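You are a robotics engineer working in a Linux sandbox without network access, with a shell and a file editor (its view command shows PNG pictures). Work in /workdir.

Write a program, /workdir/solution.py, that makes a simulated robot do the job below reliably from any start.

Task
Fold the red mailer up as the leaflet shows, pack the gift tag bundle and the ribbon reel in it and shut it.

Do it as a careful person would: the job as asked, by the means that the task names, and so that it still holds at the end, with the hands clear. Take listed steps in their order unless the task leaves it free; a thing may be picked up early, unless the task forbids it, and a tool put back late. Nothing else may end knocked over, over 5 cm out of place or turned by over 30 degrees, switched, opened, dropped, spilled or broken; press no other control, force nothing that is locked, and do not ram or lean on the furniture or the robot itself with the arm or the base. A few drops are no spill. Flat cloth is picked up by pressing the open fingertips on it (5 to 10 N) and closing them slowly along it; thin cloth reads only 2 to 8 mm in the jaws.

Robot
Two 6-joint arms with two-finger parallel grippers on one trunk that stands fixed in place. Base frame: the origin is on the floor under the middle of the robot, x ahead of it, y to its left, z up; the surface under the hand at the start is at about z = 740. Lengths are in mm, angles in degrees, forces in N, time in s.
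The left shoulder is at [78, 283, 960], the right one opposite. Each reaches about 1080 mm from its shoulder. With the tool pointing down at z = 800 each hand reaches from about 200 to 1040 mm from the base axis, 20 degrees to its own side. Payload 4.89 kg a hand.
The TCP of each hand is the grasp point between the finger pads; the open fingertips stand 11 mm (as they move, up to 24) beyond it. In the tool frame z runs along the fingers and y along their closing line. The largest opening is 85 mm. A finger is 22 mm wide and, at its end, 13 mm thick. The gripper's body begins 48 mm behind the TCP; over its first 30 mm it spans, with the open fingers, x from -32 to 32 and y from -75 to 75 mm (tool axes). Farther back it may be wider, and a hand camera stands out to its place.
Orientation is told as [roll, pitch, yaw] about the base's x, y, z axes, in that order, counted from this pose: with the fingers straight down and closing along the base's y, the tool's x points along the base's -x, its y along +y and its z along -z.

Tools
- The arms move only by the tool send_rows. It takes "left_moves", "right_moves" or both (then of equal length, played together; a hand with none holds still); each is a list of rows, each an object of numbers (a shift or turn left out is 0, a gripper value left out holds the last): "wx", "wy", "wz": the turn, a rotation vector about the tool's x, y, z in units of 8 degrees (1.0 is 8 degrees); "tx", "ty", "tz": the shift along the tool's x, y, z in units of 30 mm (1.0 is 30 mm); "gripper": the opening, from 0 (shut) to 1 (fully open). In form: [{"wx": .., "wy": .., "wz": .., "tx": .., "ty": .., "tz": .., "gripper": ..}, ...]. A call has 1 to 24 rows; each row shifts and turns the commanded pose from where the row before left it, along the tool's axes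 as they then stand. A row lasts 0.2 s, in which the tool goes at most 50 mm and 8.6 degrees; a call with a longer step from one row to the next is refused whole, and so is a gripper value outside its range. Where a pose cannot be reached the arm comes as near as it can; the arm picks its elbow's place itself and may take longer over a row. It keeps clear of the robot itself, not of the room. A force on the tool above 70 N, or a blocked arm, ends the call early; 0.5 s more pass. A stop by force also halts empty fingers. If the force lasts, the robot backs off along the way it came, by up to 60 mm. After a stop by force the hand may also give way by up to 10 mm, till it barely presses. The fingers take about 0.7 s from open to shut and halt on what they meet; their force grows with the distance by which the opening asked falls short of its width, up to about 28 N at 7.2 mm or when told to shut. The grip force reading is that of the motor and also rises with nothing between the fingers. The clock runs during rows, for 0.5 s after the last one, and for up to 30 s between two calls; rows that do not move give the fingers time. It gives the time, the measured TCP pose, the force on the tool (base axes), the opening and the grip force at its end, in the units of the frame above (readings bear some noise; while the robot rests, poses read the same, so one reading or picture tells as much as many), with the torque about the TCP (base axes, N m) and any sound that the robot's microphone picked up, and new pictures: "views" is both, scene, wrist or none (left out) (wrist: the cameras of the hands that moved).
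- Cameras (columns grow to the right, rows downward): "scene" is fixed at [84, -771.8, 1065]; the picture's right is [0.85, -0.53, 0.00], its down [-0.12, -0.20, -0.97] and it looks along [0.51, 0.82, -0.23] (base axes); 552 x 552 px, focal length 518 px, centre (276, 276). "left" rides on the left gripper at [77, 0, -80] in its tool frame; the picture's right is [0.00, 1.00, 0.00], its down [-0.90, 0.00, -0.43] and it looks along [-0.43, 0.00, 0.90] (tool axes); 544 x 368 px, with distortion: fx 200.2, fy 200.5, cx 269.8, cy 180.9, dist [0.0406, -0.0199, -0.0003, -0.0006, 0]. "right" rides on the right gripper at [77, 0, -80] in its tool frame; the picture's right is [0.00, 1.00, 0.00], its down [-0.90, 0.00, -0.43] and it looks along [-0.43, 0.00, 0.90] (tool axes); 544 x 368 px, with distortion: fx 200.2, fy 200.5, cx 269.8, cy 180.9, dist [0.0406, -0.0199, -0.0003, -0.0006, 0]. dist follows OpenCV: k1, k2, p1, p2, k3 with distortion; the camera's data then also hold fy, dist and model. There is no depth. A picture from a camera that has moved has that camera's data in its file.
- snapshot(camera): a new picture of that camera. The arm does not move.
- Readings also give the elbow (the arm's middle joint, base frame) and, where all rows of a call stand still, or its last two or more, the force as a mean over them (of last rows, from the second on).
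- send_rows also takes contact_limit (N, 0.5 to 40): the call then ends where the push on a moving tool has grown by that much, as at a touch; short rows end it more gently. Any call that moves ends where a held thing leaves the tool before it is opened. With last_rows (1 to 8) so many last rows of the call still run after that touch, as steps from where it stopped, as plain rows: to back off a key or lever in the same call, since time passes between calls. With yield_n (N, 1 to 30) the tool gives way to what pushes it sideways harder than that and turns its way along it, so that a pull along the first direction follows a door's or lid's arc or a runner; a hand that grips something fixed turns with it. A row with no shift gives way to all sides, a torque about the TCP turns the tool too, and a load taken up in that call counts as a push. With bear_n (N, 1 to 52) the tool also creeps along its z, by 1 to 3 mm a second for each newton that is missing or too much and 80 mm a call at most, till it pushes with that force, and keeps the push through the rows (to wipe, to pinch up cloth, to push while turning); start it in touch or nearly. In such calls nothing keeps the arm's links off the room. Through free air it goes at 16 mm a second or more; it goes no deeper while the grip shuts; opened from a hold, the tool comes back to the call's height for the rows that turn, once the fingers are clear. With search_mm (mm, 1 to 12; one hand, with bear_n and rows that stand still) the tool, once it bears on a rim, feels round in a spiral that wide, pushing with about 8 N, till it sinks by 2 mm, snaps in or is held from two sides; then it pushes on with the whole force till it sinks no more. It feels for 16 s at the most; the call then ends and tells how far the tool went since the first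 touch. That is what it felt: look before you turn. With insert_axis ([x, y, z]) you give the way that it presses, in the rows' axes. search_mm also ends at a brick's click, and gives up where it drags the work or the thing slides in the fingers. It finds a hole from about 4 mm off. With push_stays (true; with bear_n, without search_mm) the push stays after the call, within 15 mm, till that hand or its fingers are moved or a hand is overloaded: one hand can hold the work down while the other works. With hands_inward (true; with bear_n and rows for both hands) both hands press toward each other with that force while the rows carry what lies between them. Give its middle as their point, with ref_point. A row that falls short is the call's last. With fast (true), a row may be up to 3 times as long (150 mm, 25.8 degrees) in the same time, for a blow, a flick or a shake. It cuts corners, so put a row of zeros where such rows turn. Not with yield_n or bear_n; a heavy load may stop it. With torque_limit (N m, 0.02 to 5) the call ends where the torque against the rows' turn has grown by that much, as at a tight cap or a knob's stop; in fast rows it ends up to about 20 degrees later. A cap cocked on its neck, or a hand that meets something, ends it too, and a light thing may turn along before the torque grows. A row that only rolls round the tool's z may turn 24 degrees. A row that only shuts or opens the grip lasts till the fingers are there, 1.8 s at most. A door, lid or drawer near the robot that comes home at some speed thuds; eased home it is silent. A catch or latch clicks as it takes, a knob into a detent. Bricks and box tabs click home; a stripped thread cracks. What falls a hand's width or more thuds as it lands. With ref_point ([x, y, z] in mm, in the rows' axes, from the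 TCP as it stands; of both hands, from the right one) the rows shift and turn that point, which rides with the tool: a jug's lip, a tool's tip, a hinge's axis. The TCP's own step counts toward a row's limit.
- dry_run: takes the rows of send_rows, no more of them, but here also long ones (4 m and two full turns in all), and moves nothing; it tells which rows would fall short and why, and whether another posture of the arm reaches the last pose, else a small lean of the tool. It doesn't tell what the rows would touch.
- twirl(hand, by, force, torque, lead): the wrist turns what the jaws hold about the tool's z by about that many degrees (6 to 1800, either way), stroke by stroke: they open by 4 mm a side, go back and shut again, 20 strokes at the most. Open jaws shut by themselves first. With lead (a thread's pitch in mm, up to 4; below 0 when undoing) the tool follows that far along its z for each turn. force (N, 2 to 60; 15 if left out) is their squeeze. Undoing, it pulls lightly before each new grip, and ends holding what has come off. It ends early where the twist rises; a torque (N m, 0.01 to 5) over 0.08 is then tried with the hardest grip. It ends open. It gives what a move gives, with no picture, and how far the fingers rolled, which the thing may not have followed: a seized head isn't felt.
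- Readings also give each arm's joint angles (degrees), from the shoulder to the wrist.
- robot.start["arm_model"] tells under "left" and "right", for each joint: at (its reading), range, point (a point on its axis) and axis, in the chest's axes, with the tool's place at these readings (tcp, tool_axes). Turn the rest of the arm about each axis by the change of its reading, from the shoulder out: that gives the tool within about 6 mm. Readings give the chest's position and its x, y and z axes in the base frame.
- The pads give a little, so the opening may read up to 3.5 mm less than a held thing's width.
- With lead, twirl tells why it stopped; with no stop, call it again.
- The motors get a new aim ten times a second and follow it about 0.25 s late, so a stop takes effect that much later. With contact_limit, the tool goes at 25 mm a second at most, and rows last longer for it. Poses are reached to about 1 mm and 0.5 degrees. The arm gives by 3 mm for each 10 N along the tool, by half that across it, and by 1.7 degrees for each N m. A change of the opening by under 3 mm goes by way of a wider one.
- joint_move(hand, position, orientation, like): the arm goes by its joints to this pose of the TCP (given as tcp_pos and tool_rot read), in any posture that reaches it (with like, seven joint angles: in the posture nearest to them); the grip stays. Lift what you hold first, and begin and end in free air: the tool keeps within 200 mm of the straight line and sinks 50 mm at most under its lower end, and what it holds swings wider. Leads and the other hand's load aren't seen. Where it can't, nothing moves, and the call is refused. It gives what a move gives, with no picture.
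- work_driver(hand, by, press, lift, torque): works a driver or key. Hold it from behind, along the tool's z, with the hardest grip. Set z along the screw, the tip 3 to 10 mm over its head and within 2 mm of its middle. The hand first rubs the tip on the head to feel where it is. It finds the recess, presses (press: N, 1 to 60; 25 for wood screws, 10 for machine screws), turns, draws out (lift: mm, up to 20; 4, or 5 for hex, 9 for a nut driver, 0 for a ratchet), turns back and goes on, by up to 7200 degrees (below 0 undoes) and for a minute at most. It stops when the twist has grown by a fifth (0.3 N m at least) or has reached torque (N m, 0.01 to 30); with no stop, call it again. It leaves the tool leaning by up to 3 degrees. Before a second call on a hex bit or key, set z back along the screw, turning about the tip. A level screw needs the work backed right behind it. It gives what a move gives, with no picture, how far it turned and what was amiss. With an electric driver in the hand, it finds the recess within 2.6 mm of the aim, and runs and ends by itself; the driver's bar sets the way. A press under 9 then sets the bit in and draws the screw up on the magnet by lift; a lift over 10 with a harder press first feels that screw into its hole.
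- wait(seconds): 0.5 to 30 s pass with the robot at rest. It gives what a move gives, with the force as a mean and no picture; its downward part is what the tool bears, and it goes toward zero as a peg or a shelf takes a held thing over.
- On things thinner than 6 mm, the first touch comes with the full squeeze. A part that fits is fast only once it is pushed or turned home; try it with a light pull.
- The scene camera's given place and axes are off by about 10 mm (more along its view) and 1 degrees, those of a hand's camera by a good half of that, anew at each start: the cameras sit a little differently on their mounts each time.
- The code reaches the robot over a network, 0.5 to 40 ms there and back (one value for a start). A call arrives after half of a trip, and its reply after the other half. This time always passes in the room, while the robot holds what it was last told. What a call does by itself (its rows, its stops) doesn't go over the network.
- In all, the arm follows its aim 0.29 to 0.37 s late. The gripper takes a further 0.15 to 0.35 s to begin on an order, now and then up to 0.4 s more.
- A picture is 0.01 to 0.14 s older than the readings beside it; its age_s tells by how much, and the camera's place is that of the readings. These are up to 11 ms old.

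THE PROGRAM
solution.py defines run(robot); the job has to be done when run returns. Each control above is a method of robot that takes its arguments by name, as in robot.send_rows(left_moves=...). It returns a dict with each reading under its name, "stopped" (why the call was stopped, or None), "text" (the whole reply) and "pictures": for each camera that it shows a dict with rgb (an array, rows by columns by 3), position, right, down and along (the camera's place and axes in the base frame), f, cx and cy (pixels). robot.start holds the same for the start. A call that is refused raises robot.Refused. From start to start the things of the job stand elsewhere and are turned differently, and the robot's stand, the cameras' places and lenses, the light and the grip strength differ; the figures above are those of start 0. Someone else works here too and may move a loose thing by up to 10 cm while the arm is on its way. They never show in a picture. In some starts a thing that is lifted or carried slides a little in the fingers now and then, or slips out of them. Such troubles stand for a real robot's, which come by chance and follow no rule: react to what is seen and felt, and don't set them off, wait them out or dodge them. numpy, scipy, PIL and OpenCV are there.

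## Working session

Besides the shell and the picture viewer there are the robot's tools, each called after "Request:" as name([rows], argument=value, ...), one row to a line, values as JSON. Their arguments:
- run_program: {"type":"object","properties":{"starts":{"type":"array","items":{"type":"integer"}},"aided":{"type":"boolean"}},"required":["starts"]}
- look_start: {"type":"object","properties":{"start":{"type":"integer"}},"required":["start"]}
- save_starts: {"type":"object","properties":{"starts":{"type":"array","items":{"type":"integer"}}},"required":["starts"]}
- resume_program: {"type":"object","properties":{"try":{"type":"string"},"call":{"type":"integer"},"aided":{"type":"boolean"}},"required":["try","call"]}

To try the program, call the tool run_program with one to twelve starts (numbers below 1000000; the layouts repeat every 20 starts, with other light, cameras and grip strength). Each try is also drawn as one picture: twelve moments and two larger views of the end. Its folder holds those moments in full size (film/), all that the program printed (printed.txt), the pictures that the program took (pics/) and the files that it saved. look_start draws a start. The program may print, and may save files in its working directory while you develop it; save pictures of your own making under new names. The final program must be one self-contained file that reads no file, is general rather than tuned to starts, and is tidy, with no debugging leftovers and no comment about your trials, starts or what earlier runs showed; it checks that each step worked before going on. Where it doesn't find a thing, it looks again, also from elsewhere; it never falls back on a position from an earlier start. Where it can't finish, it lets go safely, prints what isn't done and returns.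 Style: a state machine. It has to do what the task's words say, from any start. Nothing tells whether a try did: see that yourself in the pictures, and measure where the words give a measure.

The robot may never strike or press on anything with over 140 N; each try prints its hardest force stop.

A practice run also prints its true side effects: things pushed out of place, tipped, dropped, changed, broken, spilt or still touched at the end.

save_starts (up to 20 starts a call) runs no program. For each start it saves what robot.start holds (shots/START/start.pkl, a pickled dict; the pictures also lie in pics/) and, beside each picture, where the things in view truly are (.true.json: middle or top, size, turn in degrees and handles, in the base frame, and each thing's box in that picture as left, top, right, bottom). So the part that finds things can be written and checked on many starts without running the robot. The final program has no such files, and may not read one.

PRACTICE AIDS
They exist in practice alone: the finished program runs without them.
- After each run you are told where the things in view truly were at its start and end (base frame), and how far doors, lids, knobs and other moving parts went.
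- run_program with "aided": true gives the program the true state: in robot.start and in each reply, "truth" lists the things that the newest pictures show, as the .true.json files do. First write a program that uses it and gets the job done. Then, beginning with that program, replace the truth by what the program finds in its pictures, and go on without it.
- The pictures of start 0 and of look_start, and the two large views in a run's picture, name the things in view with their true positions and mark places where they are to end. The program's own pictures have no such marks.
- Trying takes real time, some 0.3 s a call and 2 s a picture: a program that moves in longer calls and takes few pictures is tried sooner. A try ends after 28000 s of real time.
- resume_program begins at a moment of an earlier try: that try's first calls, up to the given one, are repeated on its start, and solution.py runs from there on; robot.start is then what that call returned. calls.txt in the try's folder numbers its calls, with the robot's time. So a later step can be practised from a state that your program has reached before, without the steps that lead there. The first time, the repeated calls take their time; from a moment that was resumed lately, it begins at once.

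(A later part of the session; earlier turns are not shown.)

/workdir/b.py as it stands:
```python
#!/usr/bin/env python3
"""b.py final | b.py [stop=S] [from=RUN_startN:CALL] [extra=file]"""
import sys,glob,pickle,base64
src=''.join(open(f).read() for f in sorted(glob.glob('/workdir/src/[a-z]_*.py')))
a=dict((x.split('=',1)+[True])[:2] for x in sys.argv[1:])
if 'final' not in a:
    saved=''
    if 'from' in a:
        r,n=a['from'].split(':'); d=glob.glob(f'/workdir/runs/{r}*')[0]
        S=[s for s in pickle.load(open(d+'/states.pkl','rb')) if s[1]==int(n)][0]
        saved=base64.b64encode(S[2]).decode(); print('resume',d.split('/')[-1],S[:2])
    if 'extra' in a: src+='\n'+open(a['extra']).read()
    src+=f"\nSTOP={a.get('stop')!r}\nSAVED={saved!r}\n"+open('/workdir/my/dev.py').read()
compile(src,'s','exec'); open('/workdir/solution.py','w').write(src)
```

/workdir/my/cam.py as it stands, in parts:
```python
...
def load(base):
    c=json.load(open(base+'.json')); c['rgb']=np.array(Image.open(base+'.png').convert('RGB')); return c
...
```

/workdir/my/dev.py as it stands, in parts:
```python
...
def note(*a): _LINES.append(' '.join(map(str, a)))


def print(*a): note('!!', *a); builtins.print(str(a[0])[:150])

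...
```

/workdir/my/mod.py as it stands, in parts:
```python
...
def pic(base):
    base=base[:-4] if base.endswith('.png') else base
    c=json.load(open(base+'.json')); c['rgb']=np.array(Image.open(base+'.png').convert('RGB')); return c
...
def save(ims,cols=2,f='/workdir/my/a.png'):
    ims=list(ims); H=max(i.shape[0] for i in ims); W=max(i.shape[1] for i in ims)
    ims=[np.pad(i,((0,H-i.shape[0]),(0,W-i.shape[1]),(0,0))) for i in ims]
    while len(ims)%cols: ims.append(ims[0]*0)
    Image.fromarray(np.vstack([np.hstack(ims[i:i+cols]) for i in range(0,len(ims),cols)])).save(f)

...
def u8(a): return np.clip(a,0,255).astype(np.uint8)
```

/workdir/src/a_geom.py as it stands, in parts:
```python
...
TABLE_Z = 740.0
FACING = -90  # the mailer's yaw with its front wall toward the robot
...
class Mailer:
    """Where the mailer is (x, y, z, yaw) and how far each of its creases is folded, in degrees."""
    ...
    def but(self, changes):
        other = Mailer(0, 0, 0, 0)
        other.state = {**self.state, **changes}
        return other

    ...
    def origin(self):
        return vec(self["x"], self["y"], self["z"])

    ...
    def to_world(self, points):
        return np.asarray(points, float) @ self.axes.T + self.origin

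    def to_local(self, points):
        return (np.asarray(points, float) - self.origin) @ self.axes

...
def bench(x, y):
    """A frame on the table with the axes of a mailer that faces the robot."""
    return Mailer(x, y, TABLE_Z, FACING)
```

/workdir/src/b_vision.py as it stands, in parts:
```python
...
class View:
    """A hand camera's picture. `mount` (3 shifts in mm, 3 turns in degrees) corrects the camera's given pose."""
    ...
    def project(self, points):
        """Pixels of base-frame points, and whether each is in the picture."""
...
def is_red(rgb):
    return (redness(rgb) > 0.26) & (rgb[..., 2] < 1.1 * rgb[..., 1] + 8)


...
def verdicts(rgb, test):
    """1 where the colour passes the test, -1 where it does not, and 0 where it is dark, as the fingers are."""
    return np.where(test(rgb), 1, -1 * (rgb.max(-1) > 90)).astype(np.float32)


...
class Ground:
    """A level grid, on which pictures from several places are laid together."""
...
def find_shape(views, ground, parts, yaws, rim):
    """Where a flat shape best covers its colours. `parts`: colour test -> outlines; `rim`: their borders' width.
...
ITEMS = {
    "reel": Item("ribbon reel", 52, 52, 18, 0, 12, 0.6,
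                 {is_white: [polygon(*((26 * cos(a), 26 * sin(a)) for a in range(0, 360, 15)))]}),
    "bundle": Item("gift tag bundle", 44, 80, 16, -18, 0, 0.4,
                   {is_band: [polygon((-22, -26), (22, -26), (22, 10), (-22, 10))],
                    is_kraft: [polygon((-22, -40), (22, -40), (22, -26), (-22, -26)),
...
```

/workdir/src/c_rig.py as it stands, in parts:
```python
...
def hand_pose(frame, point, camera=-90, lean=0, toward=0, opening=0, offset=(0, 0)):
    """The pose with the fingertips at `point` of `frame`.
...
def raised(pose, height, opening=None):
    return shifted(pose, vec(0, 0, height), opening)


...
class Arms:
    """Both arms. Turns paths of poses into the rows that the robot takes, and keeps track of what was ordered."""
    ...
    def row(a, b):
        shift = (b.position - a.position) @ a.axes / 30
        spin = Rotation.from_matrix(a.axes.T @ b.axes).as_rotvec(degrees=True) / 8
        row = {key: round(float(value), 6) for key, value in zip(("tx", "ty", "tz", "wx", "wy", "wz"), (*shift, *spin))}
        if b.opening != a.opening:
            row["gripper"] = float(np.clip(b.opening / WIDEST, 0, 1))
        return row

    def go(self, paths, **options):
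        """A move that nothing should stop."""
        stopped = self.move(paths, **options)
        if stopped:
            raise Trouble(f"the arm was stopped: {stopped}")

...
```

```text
truly, parts that move: red mailer tuck flap turns from 90 (shut) to 0 (open) degrees: -0 at the start, -0 to 0.3 on the way, 0.3 at the end; red mailer right lid wing turns from 90 (shut) to 0 (open) degrees: 0 at the start, 0 to 51.2 on the way, 24.4 at the end; red mailer lid turns from 90 (shut) to 0 (open) degrees: -0 at the start, -0 to 8 on the way, 0.1 at the end; red mailer right back ear turns from 90 (shut) to 0 (open) degrees: 0 at the start, -12.7 to 141.3 on the way, 89.4 at the end; red mailer back wall turns from 90 (shut) to 0 (open) degrees: -0 at the start, -0.1 to 107.5 on the way, 83.5 at the end; red mailer left lid wing turns from 90 (shut) to 0 (open) degrees: 0 at the start, 0 to 0.4 on the way, 0.3 at the end; red mailer left front ear turns from 90 (shut) to 0 (open) degrees: -0 at the start, -11.1 to 166.4 on the way, 89.4 at the end; red mailer left inner wall turns from 90 (shut) to 0 (open) degrees: -0 at the start, -0 to 155.9 on the way, 92 at the end
pack reel: the ribbon reel is not in the box
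Not done: seek bundle and the steps after it.

start 79: the program ran to its end; ended at 655 s after 304 calls; force stops 0; side effects: none; picture: runs/042_start79/film.png
truly, at the start (base frame, mm): red mailer middle [547.0, 45.0, 741.0], turned 152.0 degrees; gift tag bundle middle [497.0, 334.0, 748.0], turned -139.0 degrees; red mailer inside top [545.0, 41.0, 742.0], turned 152.0 degrees; ribbon reel middle [624.0, -136.0, 749.0], turned -169.0 degrees; red mailer left lid wing middle [555.0, -140.0, 741.0], turned to 0.0 degrees (shut 90.0, open 0.0); red mailer left back ear middle [600.0, -71.0, 741.0], turned to 0.0 degrees (shut 90.0, open 0.0); red mailer left inner wall middle [698.0, -35.0, 741.0], turned to -0.0 degrees (shut 90.0, open 0.0); red mailer left wall top middle [671.0, -21.0, 741.0], turned to -0.0 degrees (shut 90.0, open 0.0); red mailer right front ear middle [495.0, 161.0, 741.0], turned to -0.0 degrees (shut 90.0, open 0.0); mailer leaflet middle [894.0, -2.0, 873.0], turned -98.0 degrees; red mailer left outer wall middle [644.0, -7.0, 741.0], turned to -0.0 degrees (shut 90.0, open 0.0); red mailer front wall middle [584.0, 115.0, 741.0], turned to 0.0 degrees (shut 90.0, open 0.0); red mailer tuck flap middle [438.0, -161.0, 741.0], turned to -0.0 degrees (shut 90.0, open 0.0); red mailer lid middle [473.0, -95.0, 741.0], turned to -0.0 degrees (shut 90.0, open 0.0); red mailer back wall middle [510.0, -26.0, 741.0], turned to -0.0 degrees (shut 90.0, open 0.0); backing card middle [704.0, -640.0, 796.0], turned -90.0 degrees
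truly, at the end (base frame, mm): red mailer middle [439.0, 2.0, 741.0], turned -90.0 degrees; gift tag bundle middle [497.0, 334.0, 748.0], turned -139.0 degrees; red mailer inside top [443.0, 2.0, 742.0], turned -90.0 degrees; ribbon reel middle [460.0, -40.0, 751.0], turned -172.0 degrees; red mailer tuck flap middle [510.0, 2.0, 922.0], turned to 0.2 degrees (shut 90.0, open 0.0); red mailer left lid wing middle [502.0, 95.0, 848.0], turned to 0.3 degrees (shut 90.0, open 0.0); red mailer right lid wing middle [494.0, -90.0, 849.0], turned to 22.7 degrees (shut 90.0, open 0.0); red mailer lid middle [502.0, 2.0, 847.0], turned to 0.2 degrees (shut 90.0, open 0.0); red mailer right wall top middle [439.0, -77.0, 798.0], turned to 86.3 degrees (shut 90.0, open 0.0); red mailer left wall top middle [439.0, 81.0, 798.0], turned to 86.8 degrees (shut 90.0, open 0.0); red mailer right outer wall middle [439.0, -79.0, 770.0], turned to 89.5 degrees (shut 90.0, open 0.0); red mailer right inner wall middle [439.0, -74.0, 771.0], turned to 93.0 degrees (shut 90.0, open 0.0); red mailer right back ear middle [471.0, -77.0, 770.0], turned to 89.4 degrees (shut 90.0, open 0.0); red mailer right front ear middle [408.0, -76.0, 769.0], turned to 89.4 degrees (shut 90.0, open 0.0); red mailer left back ear middle [471.0, 81.0, 770.0], turned to 89.4 degrees (shut 90.0, open 0.0); red mailer left outer wall middle [439.0, 83.0, 770.0], turned to 89.5 degrees (shut 90.0, open 0.0)
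truly, parts that move: red mailer left lid wing turns from 90 (shut) to 0 (open) degrees: 0 at the start, 0 to 0.3 on the way, 0.3 at the end; red mailer left back ear turns from 90 (shut) to 0 (open) degrees: 0 at the start, -14.1 to 149.1 on the way, 89.4 at the end; red mailer left inner wall turns from 90 (shut) to 0 (open) degrees: -0 at the start, -0 to 156 on the way, 92.4 at the end; red mailer left wall top turns from 90 (shut) to 0 (open) degrees: -0 at the start, -1.1 to 88.3 on the way, 86.8 at the end; red mailer right front ear turns from 90 (shut) to 0 (open) degrees: -0 at the start, -14.7 to 160.7 on the way, 89.4 at the end; red mailer left outer wall turns from 90 (shut) to 0 (open) degrees: -0 at the start, -0.3 to 90.4 on the way, 89.5 at the end; red mailer front wall turns from 90 (shut) to 0 (open) degrees: 0 at the start, 0 to 145.1 on the way, 86.2 at the end; red mailer tuck flap turns from 90 (shut) to 0 (open) degrees: -0 at the start, -0 to 0.3 on the way, 0.2 at the end
pack reel: the ribbon reel is not in the box
pack reel: the ribbon reel is not in the box
pack reel: the ribbon reel is not in the box
pack reel: the ribbon reel is not in the box
pack reel: the ribbon reel is not in the box
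Not done: pack reel and the steps after it.
```

```bash
cd /workdir; ./S 042 330 | grep -v '^---' | sed 's/fold_ears_r@[0-9]* fold_ears_l@[0-9]*//; s/!! pack reel: the ribbon reel/!!/g' | cut -c1-260; ./L 042_start60 26 50 | cut -c1-170
```

```text
survey@0 clear_away bundle@12 fold_front@25 free_mailer@42 free_mailer@60 !! free_mailer: the mailer has been moved recover@64 free_mailer@75 !! free_mailer: the card is not between the fingers recover@81 free_mailer@92 !! free_mailer: the card is not between 

survey@0 clear_away bundle@12 fold_front@25 !! fold_front: the mailer has been moved recover@29 fold_front@41 fold_front@58 fold_front@74 fold_front@91 free_mailer@107 !! free_mailer: the mailer has been moved recover@111 free_mailer@122 place@140 raise_wing@1

survey@0 clear_away bundle@12 fold_front@25 place@41 raise_wing@54 fold_back@68  roll_side_r@130 roll_side_l@173 pack reel@211 !! is not in the box recover@229 seek reel@239 pack reel@251 !! is not in the box recover@255 seek reel@265 pack reel@2

survey@0 clear_away bundle@12 fold_front@25 fold_front@41 place@57 raise_wing@69 fold_back@84  roll_side_r@146 roll_side_l@189 pack reel@228 !! is not between the fingers recover@235 pack reel@246 !! is not between the fingers recover@253 pack r

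survey@0 clear_away bundle@12 fold_front@29 place@45 raise_wing@57 fold_back@71  roll_side_r@133 roll_side_l@179 pack reel@218 !! is not in the box recover@243 seek reel@253 !! seek reel: the ribbon reel was not found recover@271 seek reel@280 !! seek reel: th

survey@0 clear_away bundle@12 fold_front@25 fold_front@42 place@58 raise_wing@71 fold_back@85  roll_side_r@147 roll_side_l@190 pack reel@229 !! pack reel: there is no room behind the reel recover@249 pack reel@260 !! is not in the box recover@270 pack reel@280

survey@0 fold_front@12 place@29 raise_wing@41 fold_back@56  roll_side_r@118 roll_side_l@161 place@204 roll_side_l@216 pack reel@238 !! is not in the box recover@262 pack reel@272 !! is not in the box recover@276 pack reel@286 !! pack reel: the rib

survey@0 clear_away reel@12 !! clear_away reel: the ribbon reel is not where it was recover@19 clear_away bundle@30 fold_front@43 free_mailer@60 place@77 raise_wing@89 fold_back@103  roll_side_r@165 roll_side_l@209 pack reel@248 !! is not in the box recover@27

survey@0 clear_away bundle@12 fold_front@25 place@41 raise_wing@53 fold_back@67  roll_side_r@129 roll_side_l@172 pack reel@211 !! is not in the box recover@229 pack reel@239 !! is not in the box recover@243 pack reel@253 !! pack reel: the ribbon 

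survey@0 clear_away reel@12 fold_front@25 place@41 raise_wing@53 fold_back@68  roll_side_r@130 roll_side_l@173 pack reel@212 !! is not in the box recover@236 pack reel@246 !! is not in the box recover@250 pack reel@260 !! pack reel: the ribbon re

survey@0 seek bundle@12 fold_front@24 place@40 raise_wing@54 fold_back@69  roll_side_r@131 roll_side_l@177 pack reel@217 !! is not in the box recover@241 seek bundle@251 seek reel@263 seek bundle@269 seek reel@281 seek bundle@287 seek reel@299 seek bundle@305 

survey@0 clear_away reel@12 fold_front@25 place@41 raise_wing@55 fold_back@69  roll_side_r@131 roll_side_l@176 pack reel@214 !! is not in the box recover@238 pack reel@248 !! is not in the box recover@252 pack reel@262 !! pack reel: the ribbon re

#26 51s travel<fold_front L(-20,-125,44.3)o0 R(29,36,10.0)o0
#27 53s press<fold_front R(29,36,6.1)o0 F(4.3,-5.7,21.4)
   locate #29 moved 0.7 share 1.00 err(0.4,-0.1,0.5) 
#30 55s pry<raise_panel L(-18,-123,21.9)o0
#31 59s feel<pry L(-18,-125,-0.4)o0 F(1.2,-0.2,0.9) STOP
#32 60s pry<raise_panel L(-17,-119,-0.3)o0 F(-0.2,-2.2,0.6)
#33 62s pry<raise_panel L(-17,-119,0.1)o0 F(-0.3,-6.6,1.3)
#34 63s pry<raise_panel L(-17,-123,0.1)o0
#35 67s pry<raise_panel L(-17,-125,15.8)o0 front=11 M[682, 228, 741, -99, 0]
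#36 72s raise_panel<fold_front L(-17,-33,23.4)o0 F(0.9,-6.9,3.5) LFE=-7 front=143 RFE=-7 M[684, 228, 741, -100, 0]
#37 84s wait<fold_front L(-17,-33,23.4)o0 F(0.6,-4.3,2.3) R(29,36,6.3)o0 F(1.1,0.7,28.7) LFE=-11 RFE=-11
#38 86s fold_front L(-15,-91,44.9)o0 LFE=-0 front=85 RFE=-0
#39 88s ease_off<travel R(31,35,10.1)o0
#40 93s travel<inspect L(-131,66,130.1)o85 R(124,19,130.6)o85
   locate #42 moved 4.4 share 0.99 err(0.9,-0.2,0.5) 
== free_mailer at call 42
#43 99s travel<stand_aside L(-74,-173,179.8)o85
#44 102s travel<pinch R(66,-56,74.9)o36
   locate #46 moved 0.3 share 1.00 err(0.7,-0.2,0.5) 
#47 105s pinch<free_mailer R(42,-53,31.7)o36
#48 106s grip<shut_on_card R(41,-53,30.6)o2
#49 110s travel<free_mailer L(-1,223,45.5)o0
#50 113s feel<free_mailer L(-1,223,11.6)o0
```

```bash
cd /workdir; ./L 042_start60 51 75 | cut -c1-170; echo; ./L 042_start65 26 44 | grep -E 'locate|!!|front=' | cut -c1-170;  ./L 042_start65 44 140 | grep -E 'locate|!!|==|#1[23][0-9]' | cut -c1-150
```

```text
#51 116s free_mailer R(49,-111,31.5)o0 STOP:stopped in row 13 (right hand): the held thing left the tool; the commanded pose is now the measured one front=34 M[678, 226, 
#52 117s free_mailer R(48,-111,30.3)o0 front=49
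#53 119s grip<let_go R(48,-114,31.8)o35 front=56 M[680, 225, 742, -99, 1]
#54 120s let_go<free_mailer R(72,-117,75.2)o35
#55 125s travel<overview L(63,-182,332.3)o85 R(440,-122,330.6)o85
#58 127s travel<overview L(64,-51,330.4)o85 R(401,1,330.1)o85
   locate #60 moved 49.8 share 0.97 err(0.9,-12.3,0.2) front:85/56
   find reel [ 642. -358.] -90 err [ 0. -3.] False
   find bundle [501. 410.] -90 err [-1. -6.] 1
   table 446.0 [[872.0, -152.0], [929.0, 264.0]] err(0.9,-12.3,0.2) front:85/56 {'left': array([ 2.8,  5.5, 10.1,  0. ,  0. ,  0.2]), 'right': array([ 0.4, -1.3, -6.8,  0
== free_mailer at call 60
#61 134s travel<stand_aside L(-80,-167,181.3)o85
#62 138s travel<pinch R(65,-67,73.6)o35
   locate #64 moved 13.1 share 1.00 err(0.4,0.5,0.0) front:85/56
!! free_mailer: the mailer has been moved
== recover at call 64
#65 141s withdraw<recover L(-80,-168,244.0)o85
#66 143s withdraw<recover R(94,-71,245.0)o35
#67 147s travel<overview L(64,-184,328.8)o85 R(441,-123,330.3)o85
#70 149s travel<overview L(63,-52,328.7)o85 R(400,3,329.4)o85
   locate #72 moved 13.0 share 0.97 err(0.8,-12.2,0.2) front:85/56
   find reel [ 642. -358.] -90 err [ 0. -3.] False
   find bundle [501. 410.] -90 err [-1. -6.] 1
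#73 158s travel<inspect L(-130,59,131.0)o85 R(124,7,128.7)o85
   locate #75 moved 12.6 share 0.99 err(0.8,0.2,0.0) front:85/56
== free_mailer at call 75

   locate #29 moved 19.4 share 0.99 err(0.4,2.2,0.7) 
!! fold_front: the mailer has been moved
   locate #38 moved 9.5 share 1.00 err(0.4,3.9,0.6) 
   locate #41 moved 6.0 share 0.99 err(1.5,1.1,0.8) 
   locate #45 moved 6.1 share 0.99 err(0.2,2.2,-0.1) 
   locate #58 moved 18.4 share 0.99 err(0.7,1.9,0.3) 
== fold_front at call 58
   locate #62 moved 2.9 share 0.99 err(0.5,1.1,0.5) 
   locate #74 moved 7.0 share 0.99 err(0.8,2.1,0.4) 
== fold_front at call 74
   locate #78 moved 3.3 share 0.99 err(0.7,1.3,0.7) 
   locate #91 moved 5.8 share 0.99 err(0.1,2.0,0.9) 
== fold_front at call 91
   locate #95 moved 3.3 share 0.99 err(0.4,1.1,0.1) 
   locate #107 moved 6.7 share 0.99 err(1.4,2.2,0.5) front:80/84
== free_mailer at call 107
   locate #111 moved 10.2 share 0.99 err(-2.1,3.5,0.1) 
!! free_mailer: the mailer has been moved
== recover at call 111
   locate #119 moved 6.0 share 0.99 err(1.8,3.9,0.6) 
#120 253s travel<inspect L(-95,112,130.0)o85 R(130,-20,130.0)o85 M[571, -89, 741, -80, 0]
   locate #122 moved 6.0 share 0.99 err(1.6,1.4,0.5) 
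== free_mailer at call 122
#123 257s travel<stand_aside R(209,-232,179.4)o85 flap=-0 M[571, -87, 741, -81, 0]
#124 260s travel<pinch L(-59,-57,76.3)o35
   locate #126 moved 7.4 share 0.99 err(-1.5,2.8,0.5) 
#127 262s pinch<free_mailer L(-34,-55,31.4)o35 M[572, -85, 741, -81, 0]
#128 263s grip<shut_on_card L(-33,-53,30.7)o2 M[570, -83, 741, -80, 0]
#129 267s travel<free_mailer R(12,167,45.9)o0
#130 270s feel<free_mailer R(12,167,10.6)o0
#131 275s free_mailer L(-33,-53,30.8)o2 M[453, -83, 742, -79, 1]
#132 276s free_mailer L(-33,-52,30.5)o2 M[448, -84, 742, -79, 0]
#133 277s grip<let_go L(-34,-53,31.5)o34
#134 278s let_go<free_mailer L(-57,-55,75.5)o34
#135 283s travel<overview L(-260,93,330.1)o84 R(113,21,328.8)o85
#138 285s travel<overview L(-217,217,328.7)o84 R(117,152,331.0)o85
   locate #140 moved 4.5 share 0.99 err(2.3,3.8,0.3) front:80/85
== place at call 140
```

```bash
cd /workdir; ls runs/042_start60/film | tr '\n' ' '; grep -n '' runs/042_start60/calls.txt | sed -n 50,54p | cut -c1-200; python3 - <<'E'
exec(open('/workdir/my/mod.py').read())
ims=[]
for s in (0,5):
    im=np.array(Image.open(f'shots/{s}/pics/000_scene.png').convert('RGB'))
    d=json.load(open(f'shots/{s}/pics/000_scene.true.json')); d=d if isinstance(d,list) else d.get('things') or d.get('truth')
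    c=pic(f'shots/{s}/pics/000_scene'); v=View('left',c,np.zeros(6))
    p=v.project(np.array([(919,190,740),(752,-84,740)][s//5],float))[0].astype(int)
    x0,y0=max(0,min(p[0]-80,552-160)),max(0,p[1]-70)
    ims.append(cv2.resize(im[y0:y0+110,x0:x0+160],None,fx=4,fy=4,interpolation=cv2.INTER_CUBIC))
    print([ (t['name'],t['centre'],t.get('size')) for t in d if 'leaflet' in t['name']])
save(ims,2)
E
```

```text
00_0s.png 01_22s.png 02_36s.png 03_59s.png 04_84s.png 05_105s.png 06_120s.png 07_143s.png 08_166s.png 09_200s.png 10_225s.png 11_255s.png 50:50 112.9 s send_rows
51:51 116.4 s send_rows
52:52 117.3 s send_rows
53:53 118.8 s send_rows
54:54 119.9 s send_rows
[]
[]
```

View /workdir/my/a.png

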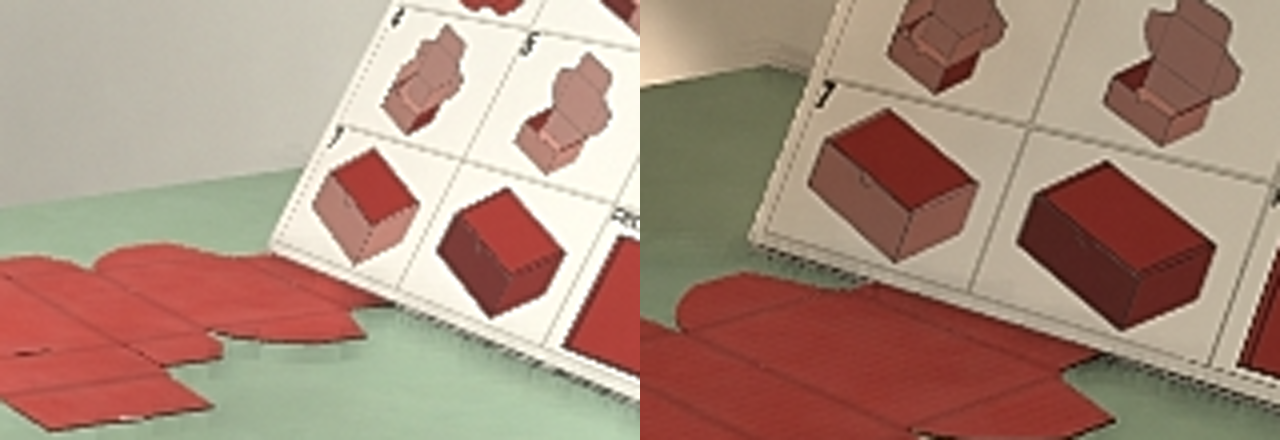

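```bash
cd /workdir; ./L 042_start65 0 58 | grep -vE 'travel|find|withdraw' | cut -c1-150 | tail -32; echo; ./L 042_start71 28 41 | cut -c1-130
```

```text
#7 8s survey L(-122,39,159.9)o85 R(131,30,160.1)o85 M[520, -95, 741, -88, 0]
#10 12s survey L(-106,28,158.8)o85 R(115,20,161.2)o85 M[522, -94, 741, -88, 0]
   table 294.0 [[793.0, -348.0], [731.0, 52.0]] err(1.0,0.4,0.6)  {'left': array([-0.1, -4.9,  7.2, -0.3, -0.1, -0.5]), 'right': array([ 2.5,  7.6, -2
== clear_away bundle at call 12
#16 25s pick<clear_away L(-316,-80,42.0)o70 M[529, -93, 741, -88, 0]
#18 28s pick<clear_away L(-317,-82,10.2)o70
#19 29s grip<pick L(-317,-82,4.4)o44
#21 35s set_down<clear_away L(-393,-84,4.0)o44 STOP BUN[452, 296, 748, -1, 0]
#22 37s set_down<clear_away L(-394,-84,5.1)o50 M[532, -95, 741, -88, 0]
#23 38s set_down<clear_away L(-396,-79,85.2)o50
== fold_front at call 25
#27 48s press<fold_front L(-33,23,6.4)o0 F(-2.8,-4.5,21.0)
#29 0s views<confirm M[536, -100, 741, -86, 0]
   locate #29 moved 19.4 share 0.99 err(0.4,2.2,0.7) 
!! fold_front: the mailer has been moved
== recover at call 29
   locate #38 moved 9.5 share 1.00 err(0.4,3.9,0.6) 
   locate #41 moved 6.0 share 0.99 err(1.5,1.1,0.8) 
== fold_front at call 41
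#43 76s press<fold_front L(-29,35,6.3)o0 F(-4.0,-3.5,21.8) M[543, -111, 741, -81, 0]
   locate #45 moved 6.1 share 0.99 err(0.2,2.2,-0.1) 
#46 78s pry<raise_panel R(19,-124,21.9)o0
#47 81s feel<pry R(16,-126,-0.5)o0 STOP M[546, -112, 741, -80, 0]
#48 82s pry<raise_panel R(14,-119,0.3)o0 F(0.2,-2.3,-0.1)
#49 84s pry<raise_panel R(14,-119,0.2)o0 F(0.9,-4.9,0.1)
#50 85s pry<raise_panel R(14,-123,0.5)o0
#51 88s pry<raise_panel R(10,-125,16.0)o0 M[549, -113, 741, -78, 0]
#52 93s raise_panel<fold_front R(14,-33,22.3)o0
#53 105s wait<fold_front L(-32,34,6.3)o0 F(-6.4,3.0,30.3) R(12,-35,22.4)o0 M[551, -114, 741, -75, 0]
#54 107s fold_front R(5,-94,44.6)o0
   locate #58 moved 18.4 share 0.99 err(0.7,1.9,0.3) 
== fold_front at call 58

#30 49s pry<raise_panel L(-19,-123,22.3)o0
#31 52s feel<pry L(-18,-124,-0.2)o0 STOP
#32 54s pry<raise_panel L(-19,-119,0.1)o0 F(-0.7,-6.0,0.9)
#33 55s pry<raise_panel L(-20,-123,-0.4)o0
#34 58s pry<raise_panel L(-20,-124,18.0)o0 F(-0.4,-1.2,-0.1)
#35 63s raise_panel<fold_front L(-20,-28,23.8)o0
#36 75s wait<fold_front L(-20,-28,24.1)o0 R(27,37,6.3)o0 F(-1.2,-3.5,30.3)
#37 77s fold_front L(-21,-87,46.5)o0
#38 79s ease_off<travel R(28,36,15.4)o0
#39 83s travel<inspect L(-130,77,130.3)o85 R(122,14,130.0)o85
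   locate #41 moved 1.9 share 1.00 err(0.3,0.6,0.3) 
== fold_front at call 41
```

```bash
cd /workdir; ./L 042_start71 228 236 | cut -c1-150; echo; ./L 042_start77 212 240 | grep -v withdraw | cut -c1-150; ./L 042_start75 12 19 | cut -c1-140; ./L 042_start73 238 249 | cut -c1-140
```

```text
#229 541s travel<stand_aside L(-331,-3,180.8)o85
#230 544s travel<sight R(443,44,107.0)o85
   find reel [ 397. -441.] -90 err [1. 1.] False
#232 546s pick<put_in R(442,-11,52.4)o78 [right hand out of reach, approached as far as the arm can: row 4 (row 4: the arm would meet the robot's body
   find reel [ 397.5 -442. ] -90 err [1.5 0. ] False
#234 546s pick<put_in R(442,-11,52.2)o78 [right hand out of reach, approached as far as the arm can: row 1 (row 1: the arm would meet the robot's body
#235 548s grip<pick R(442,-9,43.7)o42
!! pack reel: the ribbon reel is not between the fingers
== recover at call 235
#236 549s withdraw<recover L(-331,-2,243.9)o85

#213 518s travel<stand_aside L(-334,2,180.2)o85
#214 521s travel<sight R(279,99,108.5)o85
   find reel [ 579. -281.] -90 err [ 1. -1.] False
#216 523s pick<put_in R(279,46,45.4)o78
   find reel [ 578.  -280.5] -90 err [ 0.  -0.5] False
#218 525s pick<put_in R(279,47,14.2)o78
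#219 527s grip<pick R(279,48,7.1)o52 REEL[578, -281, 749, 155, 0]
   locate #220 moved 0.5 share 1.00 err(0.5,0.5,0.2) RFE:95/89
#221 530s travel<carry R(5,21,79.0)o52 REEL[546, -8, 821, 156, 0]
   locate #223 moved 0.8 share 0.99 err(0.4,0.9,0.5) RFE:95/89
#224 533s travel<carry R(2,22,75.7)o52 REEL[547, -4, 818, 157, 0]
#225 538s set_down<put_in R(4,22,9.2)o52 STOP REEL[547, -6, 751, 157, 0]
#226 540s set_down<put_in R(4,21,10.2)o58
#227 542s set_down<put_in R(6,20,90.2)o58
#228 544s travel<look_in_box R(1,39,244.9)o85
   locate #230 moved 1.3 share 0.98 err(0.8,0.9,0.7) RFE:95/89
   find reel [548.3  -8.3] -90 err [ 1.3 -1.3] False
#231 547s travel<push_reel R(-41,23,31.0)o0
#232 549s push_reel<pack R(-39,26,7.1)o0
#233 552s push_reel<pack R(0,26,89.5)o0 REEL[548, -43, 751, 155, 0]
#234 555s travel<look_in_box R(2,44,243.0)o85
   locate #236 moved 1.2 share 0.99 err(0.9,1.1,0.6) RFE:95/89
   find reel None None err None None
!! pack reel: the ribbon reel is not in the box
== recover at call 236
#238 559s travel<overview L(-192,-31,329.4)o85 R(187,-39,331.1)o85
#13 19s travel<stand_aside L(-256,-101,178.9)o86
#14 22s travel<sight R(358,-104,110.0)o85
   find reel [ 551.5 -259.5] -90 err [-0.5 -0.5] False
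#16 24s pick<clear_away R(344,-149,45.6)o78 REEL[485, -313, 749, -154, 0]
#17 0s views<pick REEL[483, -315, 749, -154, 0]
   find reel None None err None None
#18 26s travel<sight R(360,-100,111.5)o85 REEL[474, -321, 749, -154, 0]
   find reel None None err None None
!! clear_away reel: the ribbon reel is not where it was
== recover at call 19
#238 588s travel<carry R(-3,21,80.3)o52 REEL[485, 5, 824, 151, 0]
   locate #240 moved 0.9 share 1.00 err(-0.3,-1.0,-0.5) RFE:97/89 RT:90/86
#241 591s travel<carry R(5,20,74.4)o52 REEL[483, -2, 818, 151, 0]
#242 596s set_down<put_in R(3,19,7.1)o52 STOP REEL[483, 0, 751, 151, 0]
#243 599s set_down<put_in R(3,19,8.3)o58
#244 600s set_down<put_in R(4,21,88.3)o58
#245 603s travel<look_in_box R(2,42,245.7)o86
   locate #247 moved 0.9 share 0.99 err(0.2,-0.7,-0.4) RFE:97/89 RT:90/86
   find reel [481.   -0.2] -90 err [-2.  -0.2] False
#248 606s travel<push_reel R(-45,17,32.3)o0
#249 608s push_reel<pack R(-42,16,31.2)o0 STOP M[464, 6, 741, -90, 0] REEL[484, 2, 751, 151, 0]
!! pack reel: there is no room behind the reel
== recover at call 249
```

```bash
cd /workdir; cat > my/t6.py <<'E'
exec(open('/workdir/my/mod.py').read()); import pickle
ims=[]
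for r,n in (('042_start77',230),('042_start77',236),('042_start76',229)):
    L=[l for l in pickle.load(open(f'runs/{r}/log.pkl','rb')) if l['n']==n][0]
    for h,p in L['views']:
        v=View(h,p,L['mounts'][h]); m=Mailer(0,0,0,0).but(L['after']); c=v.project(m.to_world((0,0,20)))[0].astype(int)
        x0,y0=np.clip(c[0]-70,0,404),np.clip(c[1]-50,0,268)
        ims.append(cv2.resize(u8(v.rgb)[y0:y0+100,x0:x0+140],None,fx=3,fy=3,interpolation=cv2.INTER_CUBIC))
save([ims[i] for i in (1,3,5,0,2,4)],3)
E
python3 my/t6.py; ./L 042_start76 222 229 | cut -c1-140
```

```text
#223 534s travel<carry R(4,22,73.6)o52 REEL[554, -3, 817, -128, 0]
#224 540s set_down<put_in R(3,21,7.7)o52 STOP REEL[553, -2, 751, -128, 0]
#225 541s set_down<put_in R(3,21,9.0)o59
#226 543s set_down<put_in R(3,20,88.2)o59
#227 545s travel<look_in_box R(1,40,245.5)o85
   locate #229 moved 0.3 share 1.00 err(0.8,0.2,-0.3) RFE:95/89
   find reel None None err None None
!! pack reel: the ribbon reel is not in the box
== recover at call 229
```

View /workdir/my/a.png

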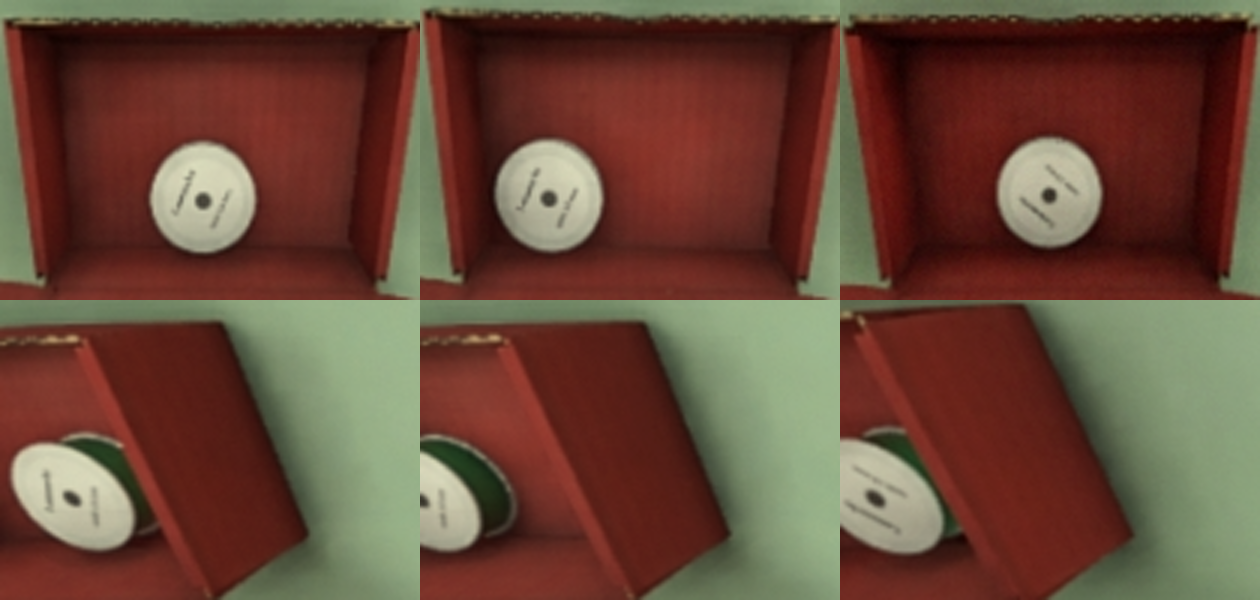

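```bash
cd /workdir; python3 - <<'E'
s=open('src/b_vision.py').read()
s=s.replace('''and 0 where it is dark, as the fingers are."""
    return np.where(test(rgb), 1, -1 * (rgb.max(-1) > 90)).astype(np.float32)''','''and 0 where it is dark grey, as the fingers are."""
    return np.where(test(rgb), 1, -1 * ((rgb.max(-1) > 90) | is_red(rgb))).astype(np.float32)''')
open('src/b_vision.py','w').write(s)
E
cat > my/t7.py <<'E'
exec(open('/workdir/my/mod.py').read()); import pickle,re
for d in sorted(glob.glob('runs/042_start7[0234-9]')):
    log=open(d+'/log.txt').read()
    ns=[int(x)+2 for x in re.findall(r'#(\d+) \d+s travel<look_in_box',log)][:2]
    o=''
    for L in pickle.load(open(d+'/log.pkl','rb')):
        if L['n'] in ns:
            m=Mailer(0,0,0,0).but(L['after']); V=[View(h,p,L['mounts'][h]) for h,p in L['views'] if h=='right']
            for name in ITEMS:
                it=ITEMS[name]; sc,f=find_shape(V,Ground(m.origin[:2],120,1.5,TABLE_Z+it.height),it.parts,[FACING] if name=='reel' else np.arange(-180,180,9),9)
                o+=f" {name[0]}{sc:.2f}{m.to_local(f.origin)[:2].round() if name=='reel' else ''}"
    print(d[-2:],o)
E
python3 my/t7.py
cat > my/x.py <<'E'
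def HOOK(p):
    arms = Arms(p)
    for hand, s in (('right', -1), ('left', 1)):
        arms.go({hand: hand_pose(bench(480, 380 * s), (0, 0, 200), opening=70)})
        for label, yaw, lean in (('up', 0, 0), ('lean12', 0, 12), ('in60', 60 * s, 0), ('in90', 90 * s, 0), ('in90l', 90 * s, 12), ('out60', -60 * s, 0), ('out90', -90 * s, 0), ('away15', 0, -15), ('flip', 165 * s, 0)):
            o = ''
            for y in (420, 300):
                for x in (320, 350, 380, 410, 440):
                    f = Mailer(x, y * s, TABLE_Z, FACING + yaw)
                    g = hand_pose(f, (0, 0, 4), lean=lean, toward=-90, opening=70)
                    rows = [arms.row(arms.aim[hand], raised(g, 100)), arms.row(raised(g, 100), g)]
                    r = p.dry_run(**{f'{hand}_moves': rows})
                    o += '.' if 'short' not in r['text'] or 'no row' in r['text'] else 'X'
                    if (label, x, y) in (('up', 320, 420), ('up', 440, 300)) and hand == 'right': note(r['text'][:400], {k: v for k, v in r.items() if k != 'text'})
                o += ' '
            note(hand, label, o)
    raise Halt
E
./b.py extra=my/x.py
```

```text
70  r0.83[ 5. 23.] b0.12 r0.83[ 5. 23.] b0.12
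72  r0.86[ 3. 19.] b0.11 r0.82[42. 19.] b0.11
73  r0.86[ 3. 20.] b0.10 r0.85[ 3. 19.] b0.11
74  r0.85[ 1. 18.] b0.11 r0.83[45. 20.] b0.11
75  r0.81[ 4. 20.] b0.12 r0.75[42. 21.] b0.11
76  r0.82[ 2. 19.] b0.11 r0.80[ 2. 19.] b0.11
77  r0.86[ 4. 22.] b0.11 r0.83[41. 21.] b0.11
78  r0.87[ 4. 18.] b0.09 r0.83[43. 18.] b0.09
79  r0.85[ 3. 23.] b0.11 r0.84[42. 21.] b0.12
```

Request:
resume_program(try="042_start71", call=1)

```text
start 71: the program ran to its end; ended at 8 s after 182 calls; force stops 0; side effects: none; picture: runs/043_start71/film.png
truly, at the start (base frame, mm): red mailer middle [485.0, -163.0, 741.0], turned -96.0 degrees; gift tag bundle middle [565.0, 97.0, 748.0], turned -63.0 degrees; red mailer inside top [489.0, -164.0, 742.0], turned -96.0 degrees; ribbon reel middle [396.0, -442.0, 749.0], turned 45.0 degrees; red mailer right inner wall middle [468.0, -333.0, 741.0], turned to -0.0 degrees (shut 90.0, open 0.0); red mailer right wall top middle [471.0, -303.0, 741.0], turned to -0.0 degrees (shut 90.0, open 0.0); village card middle [510.0, -740.0, 796.0], turned -90.0 degrees; red mailer right outer wall middle [474.0, -272.0, 741.0], turned to -0.0 degrees (shut 90.0, open 0.0); snow card middle [558.0, -740.0, 796.0], turned -90.0 degrees; red mailer left inner wall middle [502.0, 6.0, 741.0], turned to -0.0 degrees (shut 90.0, open 0.0); red mailer right back ear middle [552.0, -271.0, 741.0], turned to 0.0 degrees (shut 90.0, open 0.0); red mailer left wall top middle [499.0, -24.0, 741.0], turned to -0.0 degrees (shut 90.0, open 0.0); red mailer right front ear middle [397.0, -255.0, 741.0], turned to -0.0 degrees (shut 90.0, open 0.0); red mailer left back ear middle [572.0, -71.0, 741.0], turned to 0.0 degrees (shut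 90.0, open 0.0); red mailer left outer wall middle [496.0, -54.0, 741.0], turned to -0.0 degrees (shut 90.0, open 0.0); mountain card middle [606.0, -740.0, 796.0], turned -90.0 degrees
truly, at the end (base frame, mm): red mailer middle [485.0, -163.0, 741.0], turned -96.0 degrees; gift tag bundle middle [565.0, 97.0, 748.0], turned -63.0 degrees; red mailer inside top [489.0, -164.0, 742.0], turned -96.0 degrees; ribbon reel middle [396.0, -442.0, 749.0], turned 45.0 degrees; red mailer right inner wall middle [468.0, -333.0, 741.0], turned to -0.0 degrees (shut 90.0, open 0.0); red mailer right wall top middle [471.0, -303.0, 741.0], turned to -0.0 degrees (shut 90.0, open 0.0); red mailer right outer wall middle [474.0, -272.0, 741.0], turned to -0.0 degrees (shut 90.0, open 0.0); red mailer right back ear middle [552.0, -271.0, 741.0], turned to 0.0 degrees (shut 90.0, open 0.0); red mailer right front ear middle [397.0, -255.0, 741.0], turned to -0.0 degrees (shut 90.0, open 0.0); red mailer right lid wing middle [634.0, -272.0, 741.0], turned to 0.0 degrees (shut 90.0, open 0.0); red mailer back wall middle [564.0, -171.0, 741.0], turned to -0.0 degrees (shut 90.0, open 0.0); red mailer front wall middle [406.0, -155.0, 741.0], turned to 0.0 degrees (shut 90.0, open 0.0); red mailer lid middle [642.0, -179.0, 741.0], turned to -0.0 degrees (shut 90.0, open 0.0); red mailer tuck flap middle [717.0, -187.0, 741.0], turned to -0.0 degrees (shut 90.0, open 0.0); red mailer left back ear middle [572.0, -71.0, 741.0], turned to 0.0 degrees (shut 90.0, open 0.0); red mailer left outer wall middle [496.0, -54.0, 741.0], turned to -0.0 degrees (shut 90.0, open 0.0)
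truly, parts that move: red mailer right inner wall turns from 90 (shut) to 0 (open) degrees: -0 at the start, -0 to -0 on the way, -0 at the end; red mailer right wall top turns from 90 (shut) to 0 (open) degrees: -0 at the start, -0 to -0 on the way, -0 at the end; red mailer right outer wall turns from 90 (shut) to 0 (open) degrees: -0 at the start, -0 to -0 on the way, -0 at the end; red mailer left inner wall turns from 90 (shut) to 0 (open) degrees: -0 at the start, -0 to -0 on the way, -0 at the end; red mailer right back ear turns from 90 (shut) to 0 (open) degrees: 0 at the start, 0 to 0 on the way, 0 at the end; red mailer left wall top turns from 90 (shut) to 0 (open) degrees: -0 at the start, -0 to -0 on the way, -0 at the end; red mailer right front ear turns from 90 (shut) to 0 (open) degrees: -0 at the start, -0 to -0 on the way, -0 at the end; red mailer left back ear turns from 90 (shut) to 0 (open) degrees: 0 at the start, 0 to 0 on the way, 0 at the end
```

```bash
cd /workdir; grep -v '^#' runs/043_start71/log.txt | cut -c1-700
```

```text
right hand would fall short: row 2 (row 2: the arm would meet the robot's body; short by 64.0 mm and 0.0 degrees; no clear posture reaches the last pose from here; it does with the tool turned by [-11.0, 11.0, 0.0] degrees about the base axes) {'stopped': None, 'right hand would fall short': "row 2 (row 2: the arm would meet the robot's body; short by 64.0 mm and 0.0 degrees; no clear posture reaches the last pose from here; it does with the tool turned by [-11.0, 11.0, 0.0] degrees about the base axes)", 'pictures': {}}
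every row is in reach {'stopped': None, 'every row is in reach': '', 'pictures': {}}
right up X.... X.... 
right lean12 XXX.. XXX.. 
right in60 X.... X.... 
right in90 X.... X.... 
right in90l X.... ..... 
right out60 X.... X.... 
right out90 X.... X.... 
right away15 ..... ..... 
right flip X.... X.... 
left up X.... X.... 
left lean12 XXX.. XX... 
left in60 X.... X.... 
left in90 X.... X.... 
left in90l X.... ..... 
left out60 X.... X.... 
left out90 X.... X.... 
left away15 ..... ..... 
left flip X.... X.... 
```

```bash
cd /workdir; grep -h 'out of reach' runs/042*/log.txt | awk '{print $3}' | sort | uniq -c; grep -h 'out of reach' runs/042*/log.txt | head -1 | cut -c40-300; grep -h 'STOP:' runs/042*/log.txt | awk '{print $3}' | sort | uniq -c; grep -h 'heard' runs/042*/log.txt | sed -E 's/^#[0-9]+ [0-9]+s ([^ ]+).*\[(.*heard[^]]*)\].*/\1 \2/' | cut -c1-90| sort | uniq -c | sort -rn | head; echo; ./L 042_start74 161 238 | grep -E '==|locate|click|M\[' | cut -c1-140 | head -24
```

```text
     11 pick<put_in
8 [right hand out of reach, approached as far as the arm can: row 2 (row 2: the arm would meet the robot's body; short by 5.0 mm and 0.0 degree]
     32 click_tab<roll_side
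     11 ease_off<travel
      1 free_mailer
      6 turn_side_in<roll_side
     22 click_tab<roll_side heard: click

   locate #164 moved 0.4 share 0.99 err(0.7,-1.1,0.2) LFE:86/97 RFE:96/89
#166 411s grip<shut_on_card R(41,-53,30.8)o2 F(-0.2,0.1,2.5) front=90 M[478, -3, 745, -91, 4]
   locate #169 moved 2.4 share 0.98 err(-0.4,0.4,-1.2) front:85/90 LFE:86/97 RFE:96/89
#180 442s grip<shut_on_card L(-141,-8,26.4)o2 F(2.3,0.2,0.1) LI=89 M[477, -1, 745, -91, 4]
#181 446s lift_outer<roll_side L(-129,-10,51.3)o2 F(-1.9,0.1,1.4) LI=77 LO=26 M[477, -4, 744, -92, 3]
#182 447s grip<let_go L(-127,-8,52.1)o30 M[477, -2, 745, -91, 4]
#188 463s click_tab<roll_side L(-78,3,22.9)o13 F(1.5,1.0,-0.8) STOP:stopped in row 4 (left hand): the held thing left the tool; the commande
#189 466s click_tab<roll_side L(-78,33,23.0)o11 F(1.4,-0.4,1.4) LT=47 back=84
#190 468s grip<click_tab R(42,-54,31.7)o35 M[478, 0, 743, -90, 1]
#191 471s click_tab<roll_side L(-79,34,22.2)o7 LT=54 LI=125 M[476, -2, 744, -92, 1]
#192 473s click_tab<roll_side L(-79,34,18.6)o7 F(-0.2,0.3,4.4) M[476, -2, 741, -92, 0]
#193 474s click_tab<roll_side L(-79,34,18.6)o7 F(-1.3,-0.3,17.8)
#194 476s click_tab<roll_side L(-79,34,18.5)o7 F(-1.4,3.7,29.9)
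#195 478s click_tab<roll_side L(-78,35,18.5)o7 F(-4.3,1.8,35.5)
#196 479s click_tab<roll_side L(-79,35,18.4)o7 F(-2.3,3.7,40.5) LT=57 LI=123
#197 480s click_tab<roll_side L(-79,35,18.1)o7 F(-3.6,-0.4,47.4) LT=59 LI=120
#198 482s click_tab<roll_side L(-79,34,17.8)o7 F(-3.3,3.8,52.4) LT=64 LI=116
#199 484s click_tab<roll_side L(-78,35,19.8)o7 M[475, -2, 743, -92, 1]
#200 485s grip<click_tab L(-73,33,21.5)o26 LT=45 M[476, 4, 741, -92, 0]
#201 486s click_tab<roll_side L(-60,32,69.2)o26 R(79,-28,75.9)o35 LT=41 LI=110 LO=88 M[437, 15, 763, -82, 16]
#202 491s travel<inspect L(-44,138,243.2)o85 R(188,19,243.6)o85 LBE=86 LI=83 M[435, 57, 741, -83, 0]
   locate #204 moved 86.6 share 1.00 err(0.1,-0.8,0.3) front:85/89 LO:50/88 LT:22/41 LI:91/83 RFE:96/89
== place at call 204
   locate #208 moved 1.6 share 1.00 err(0.8,-0.6,-0.2) front:85/89 LT:22/31 LI:91/83 RFE:96/89
```

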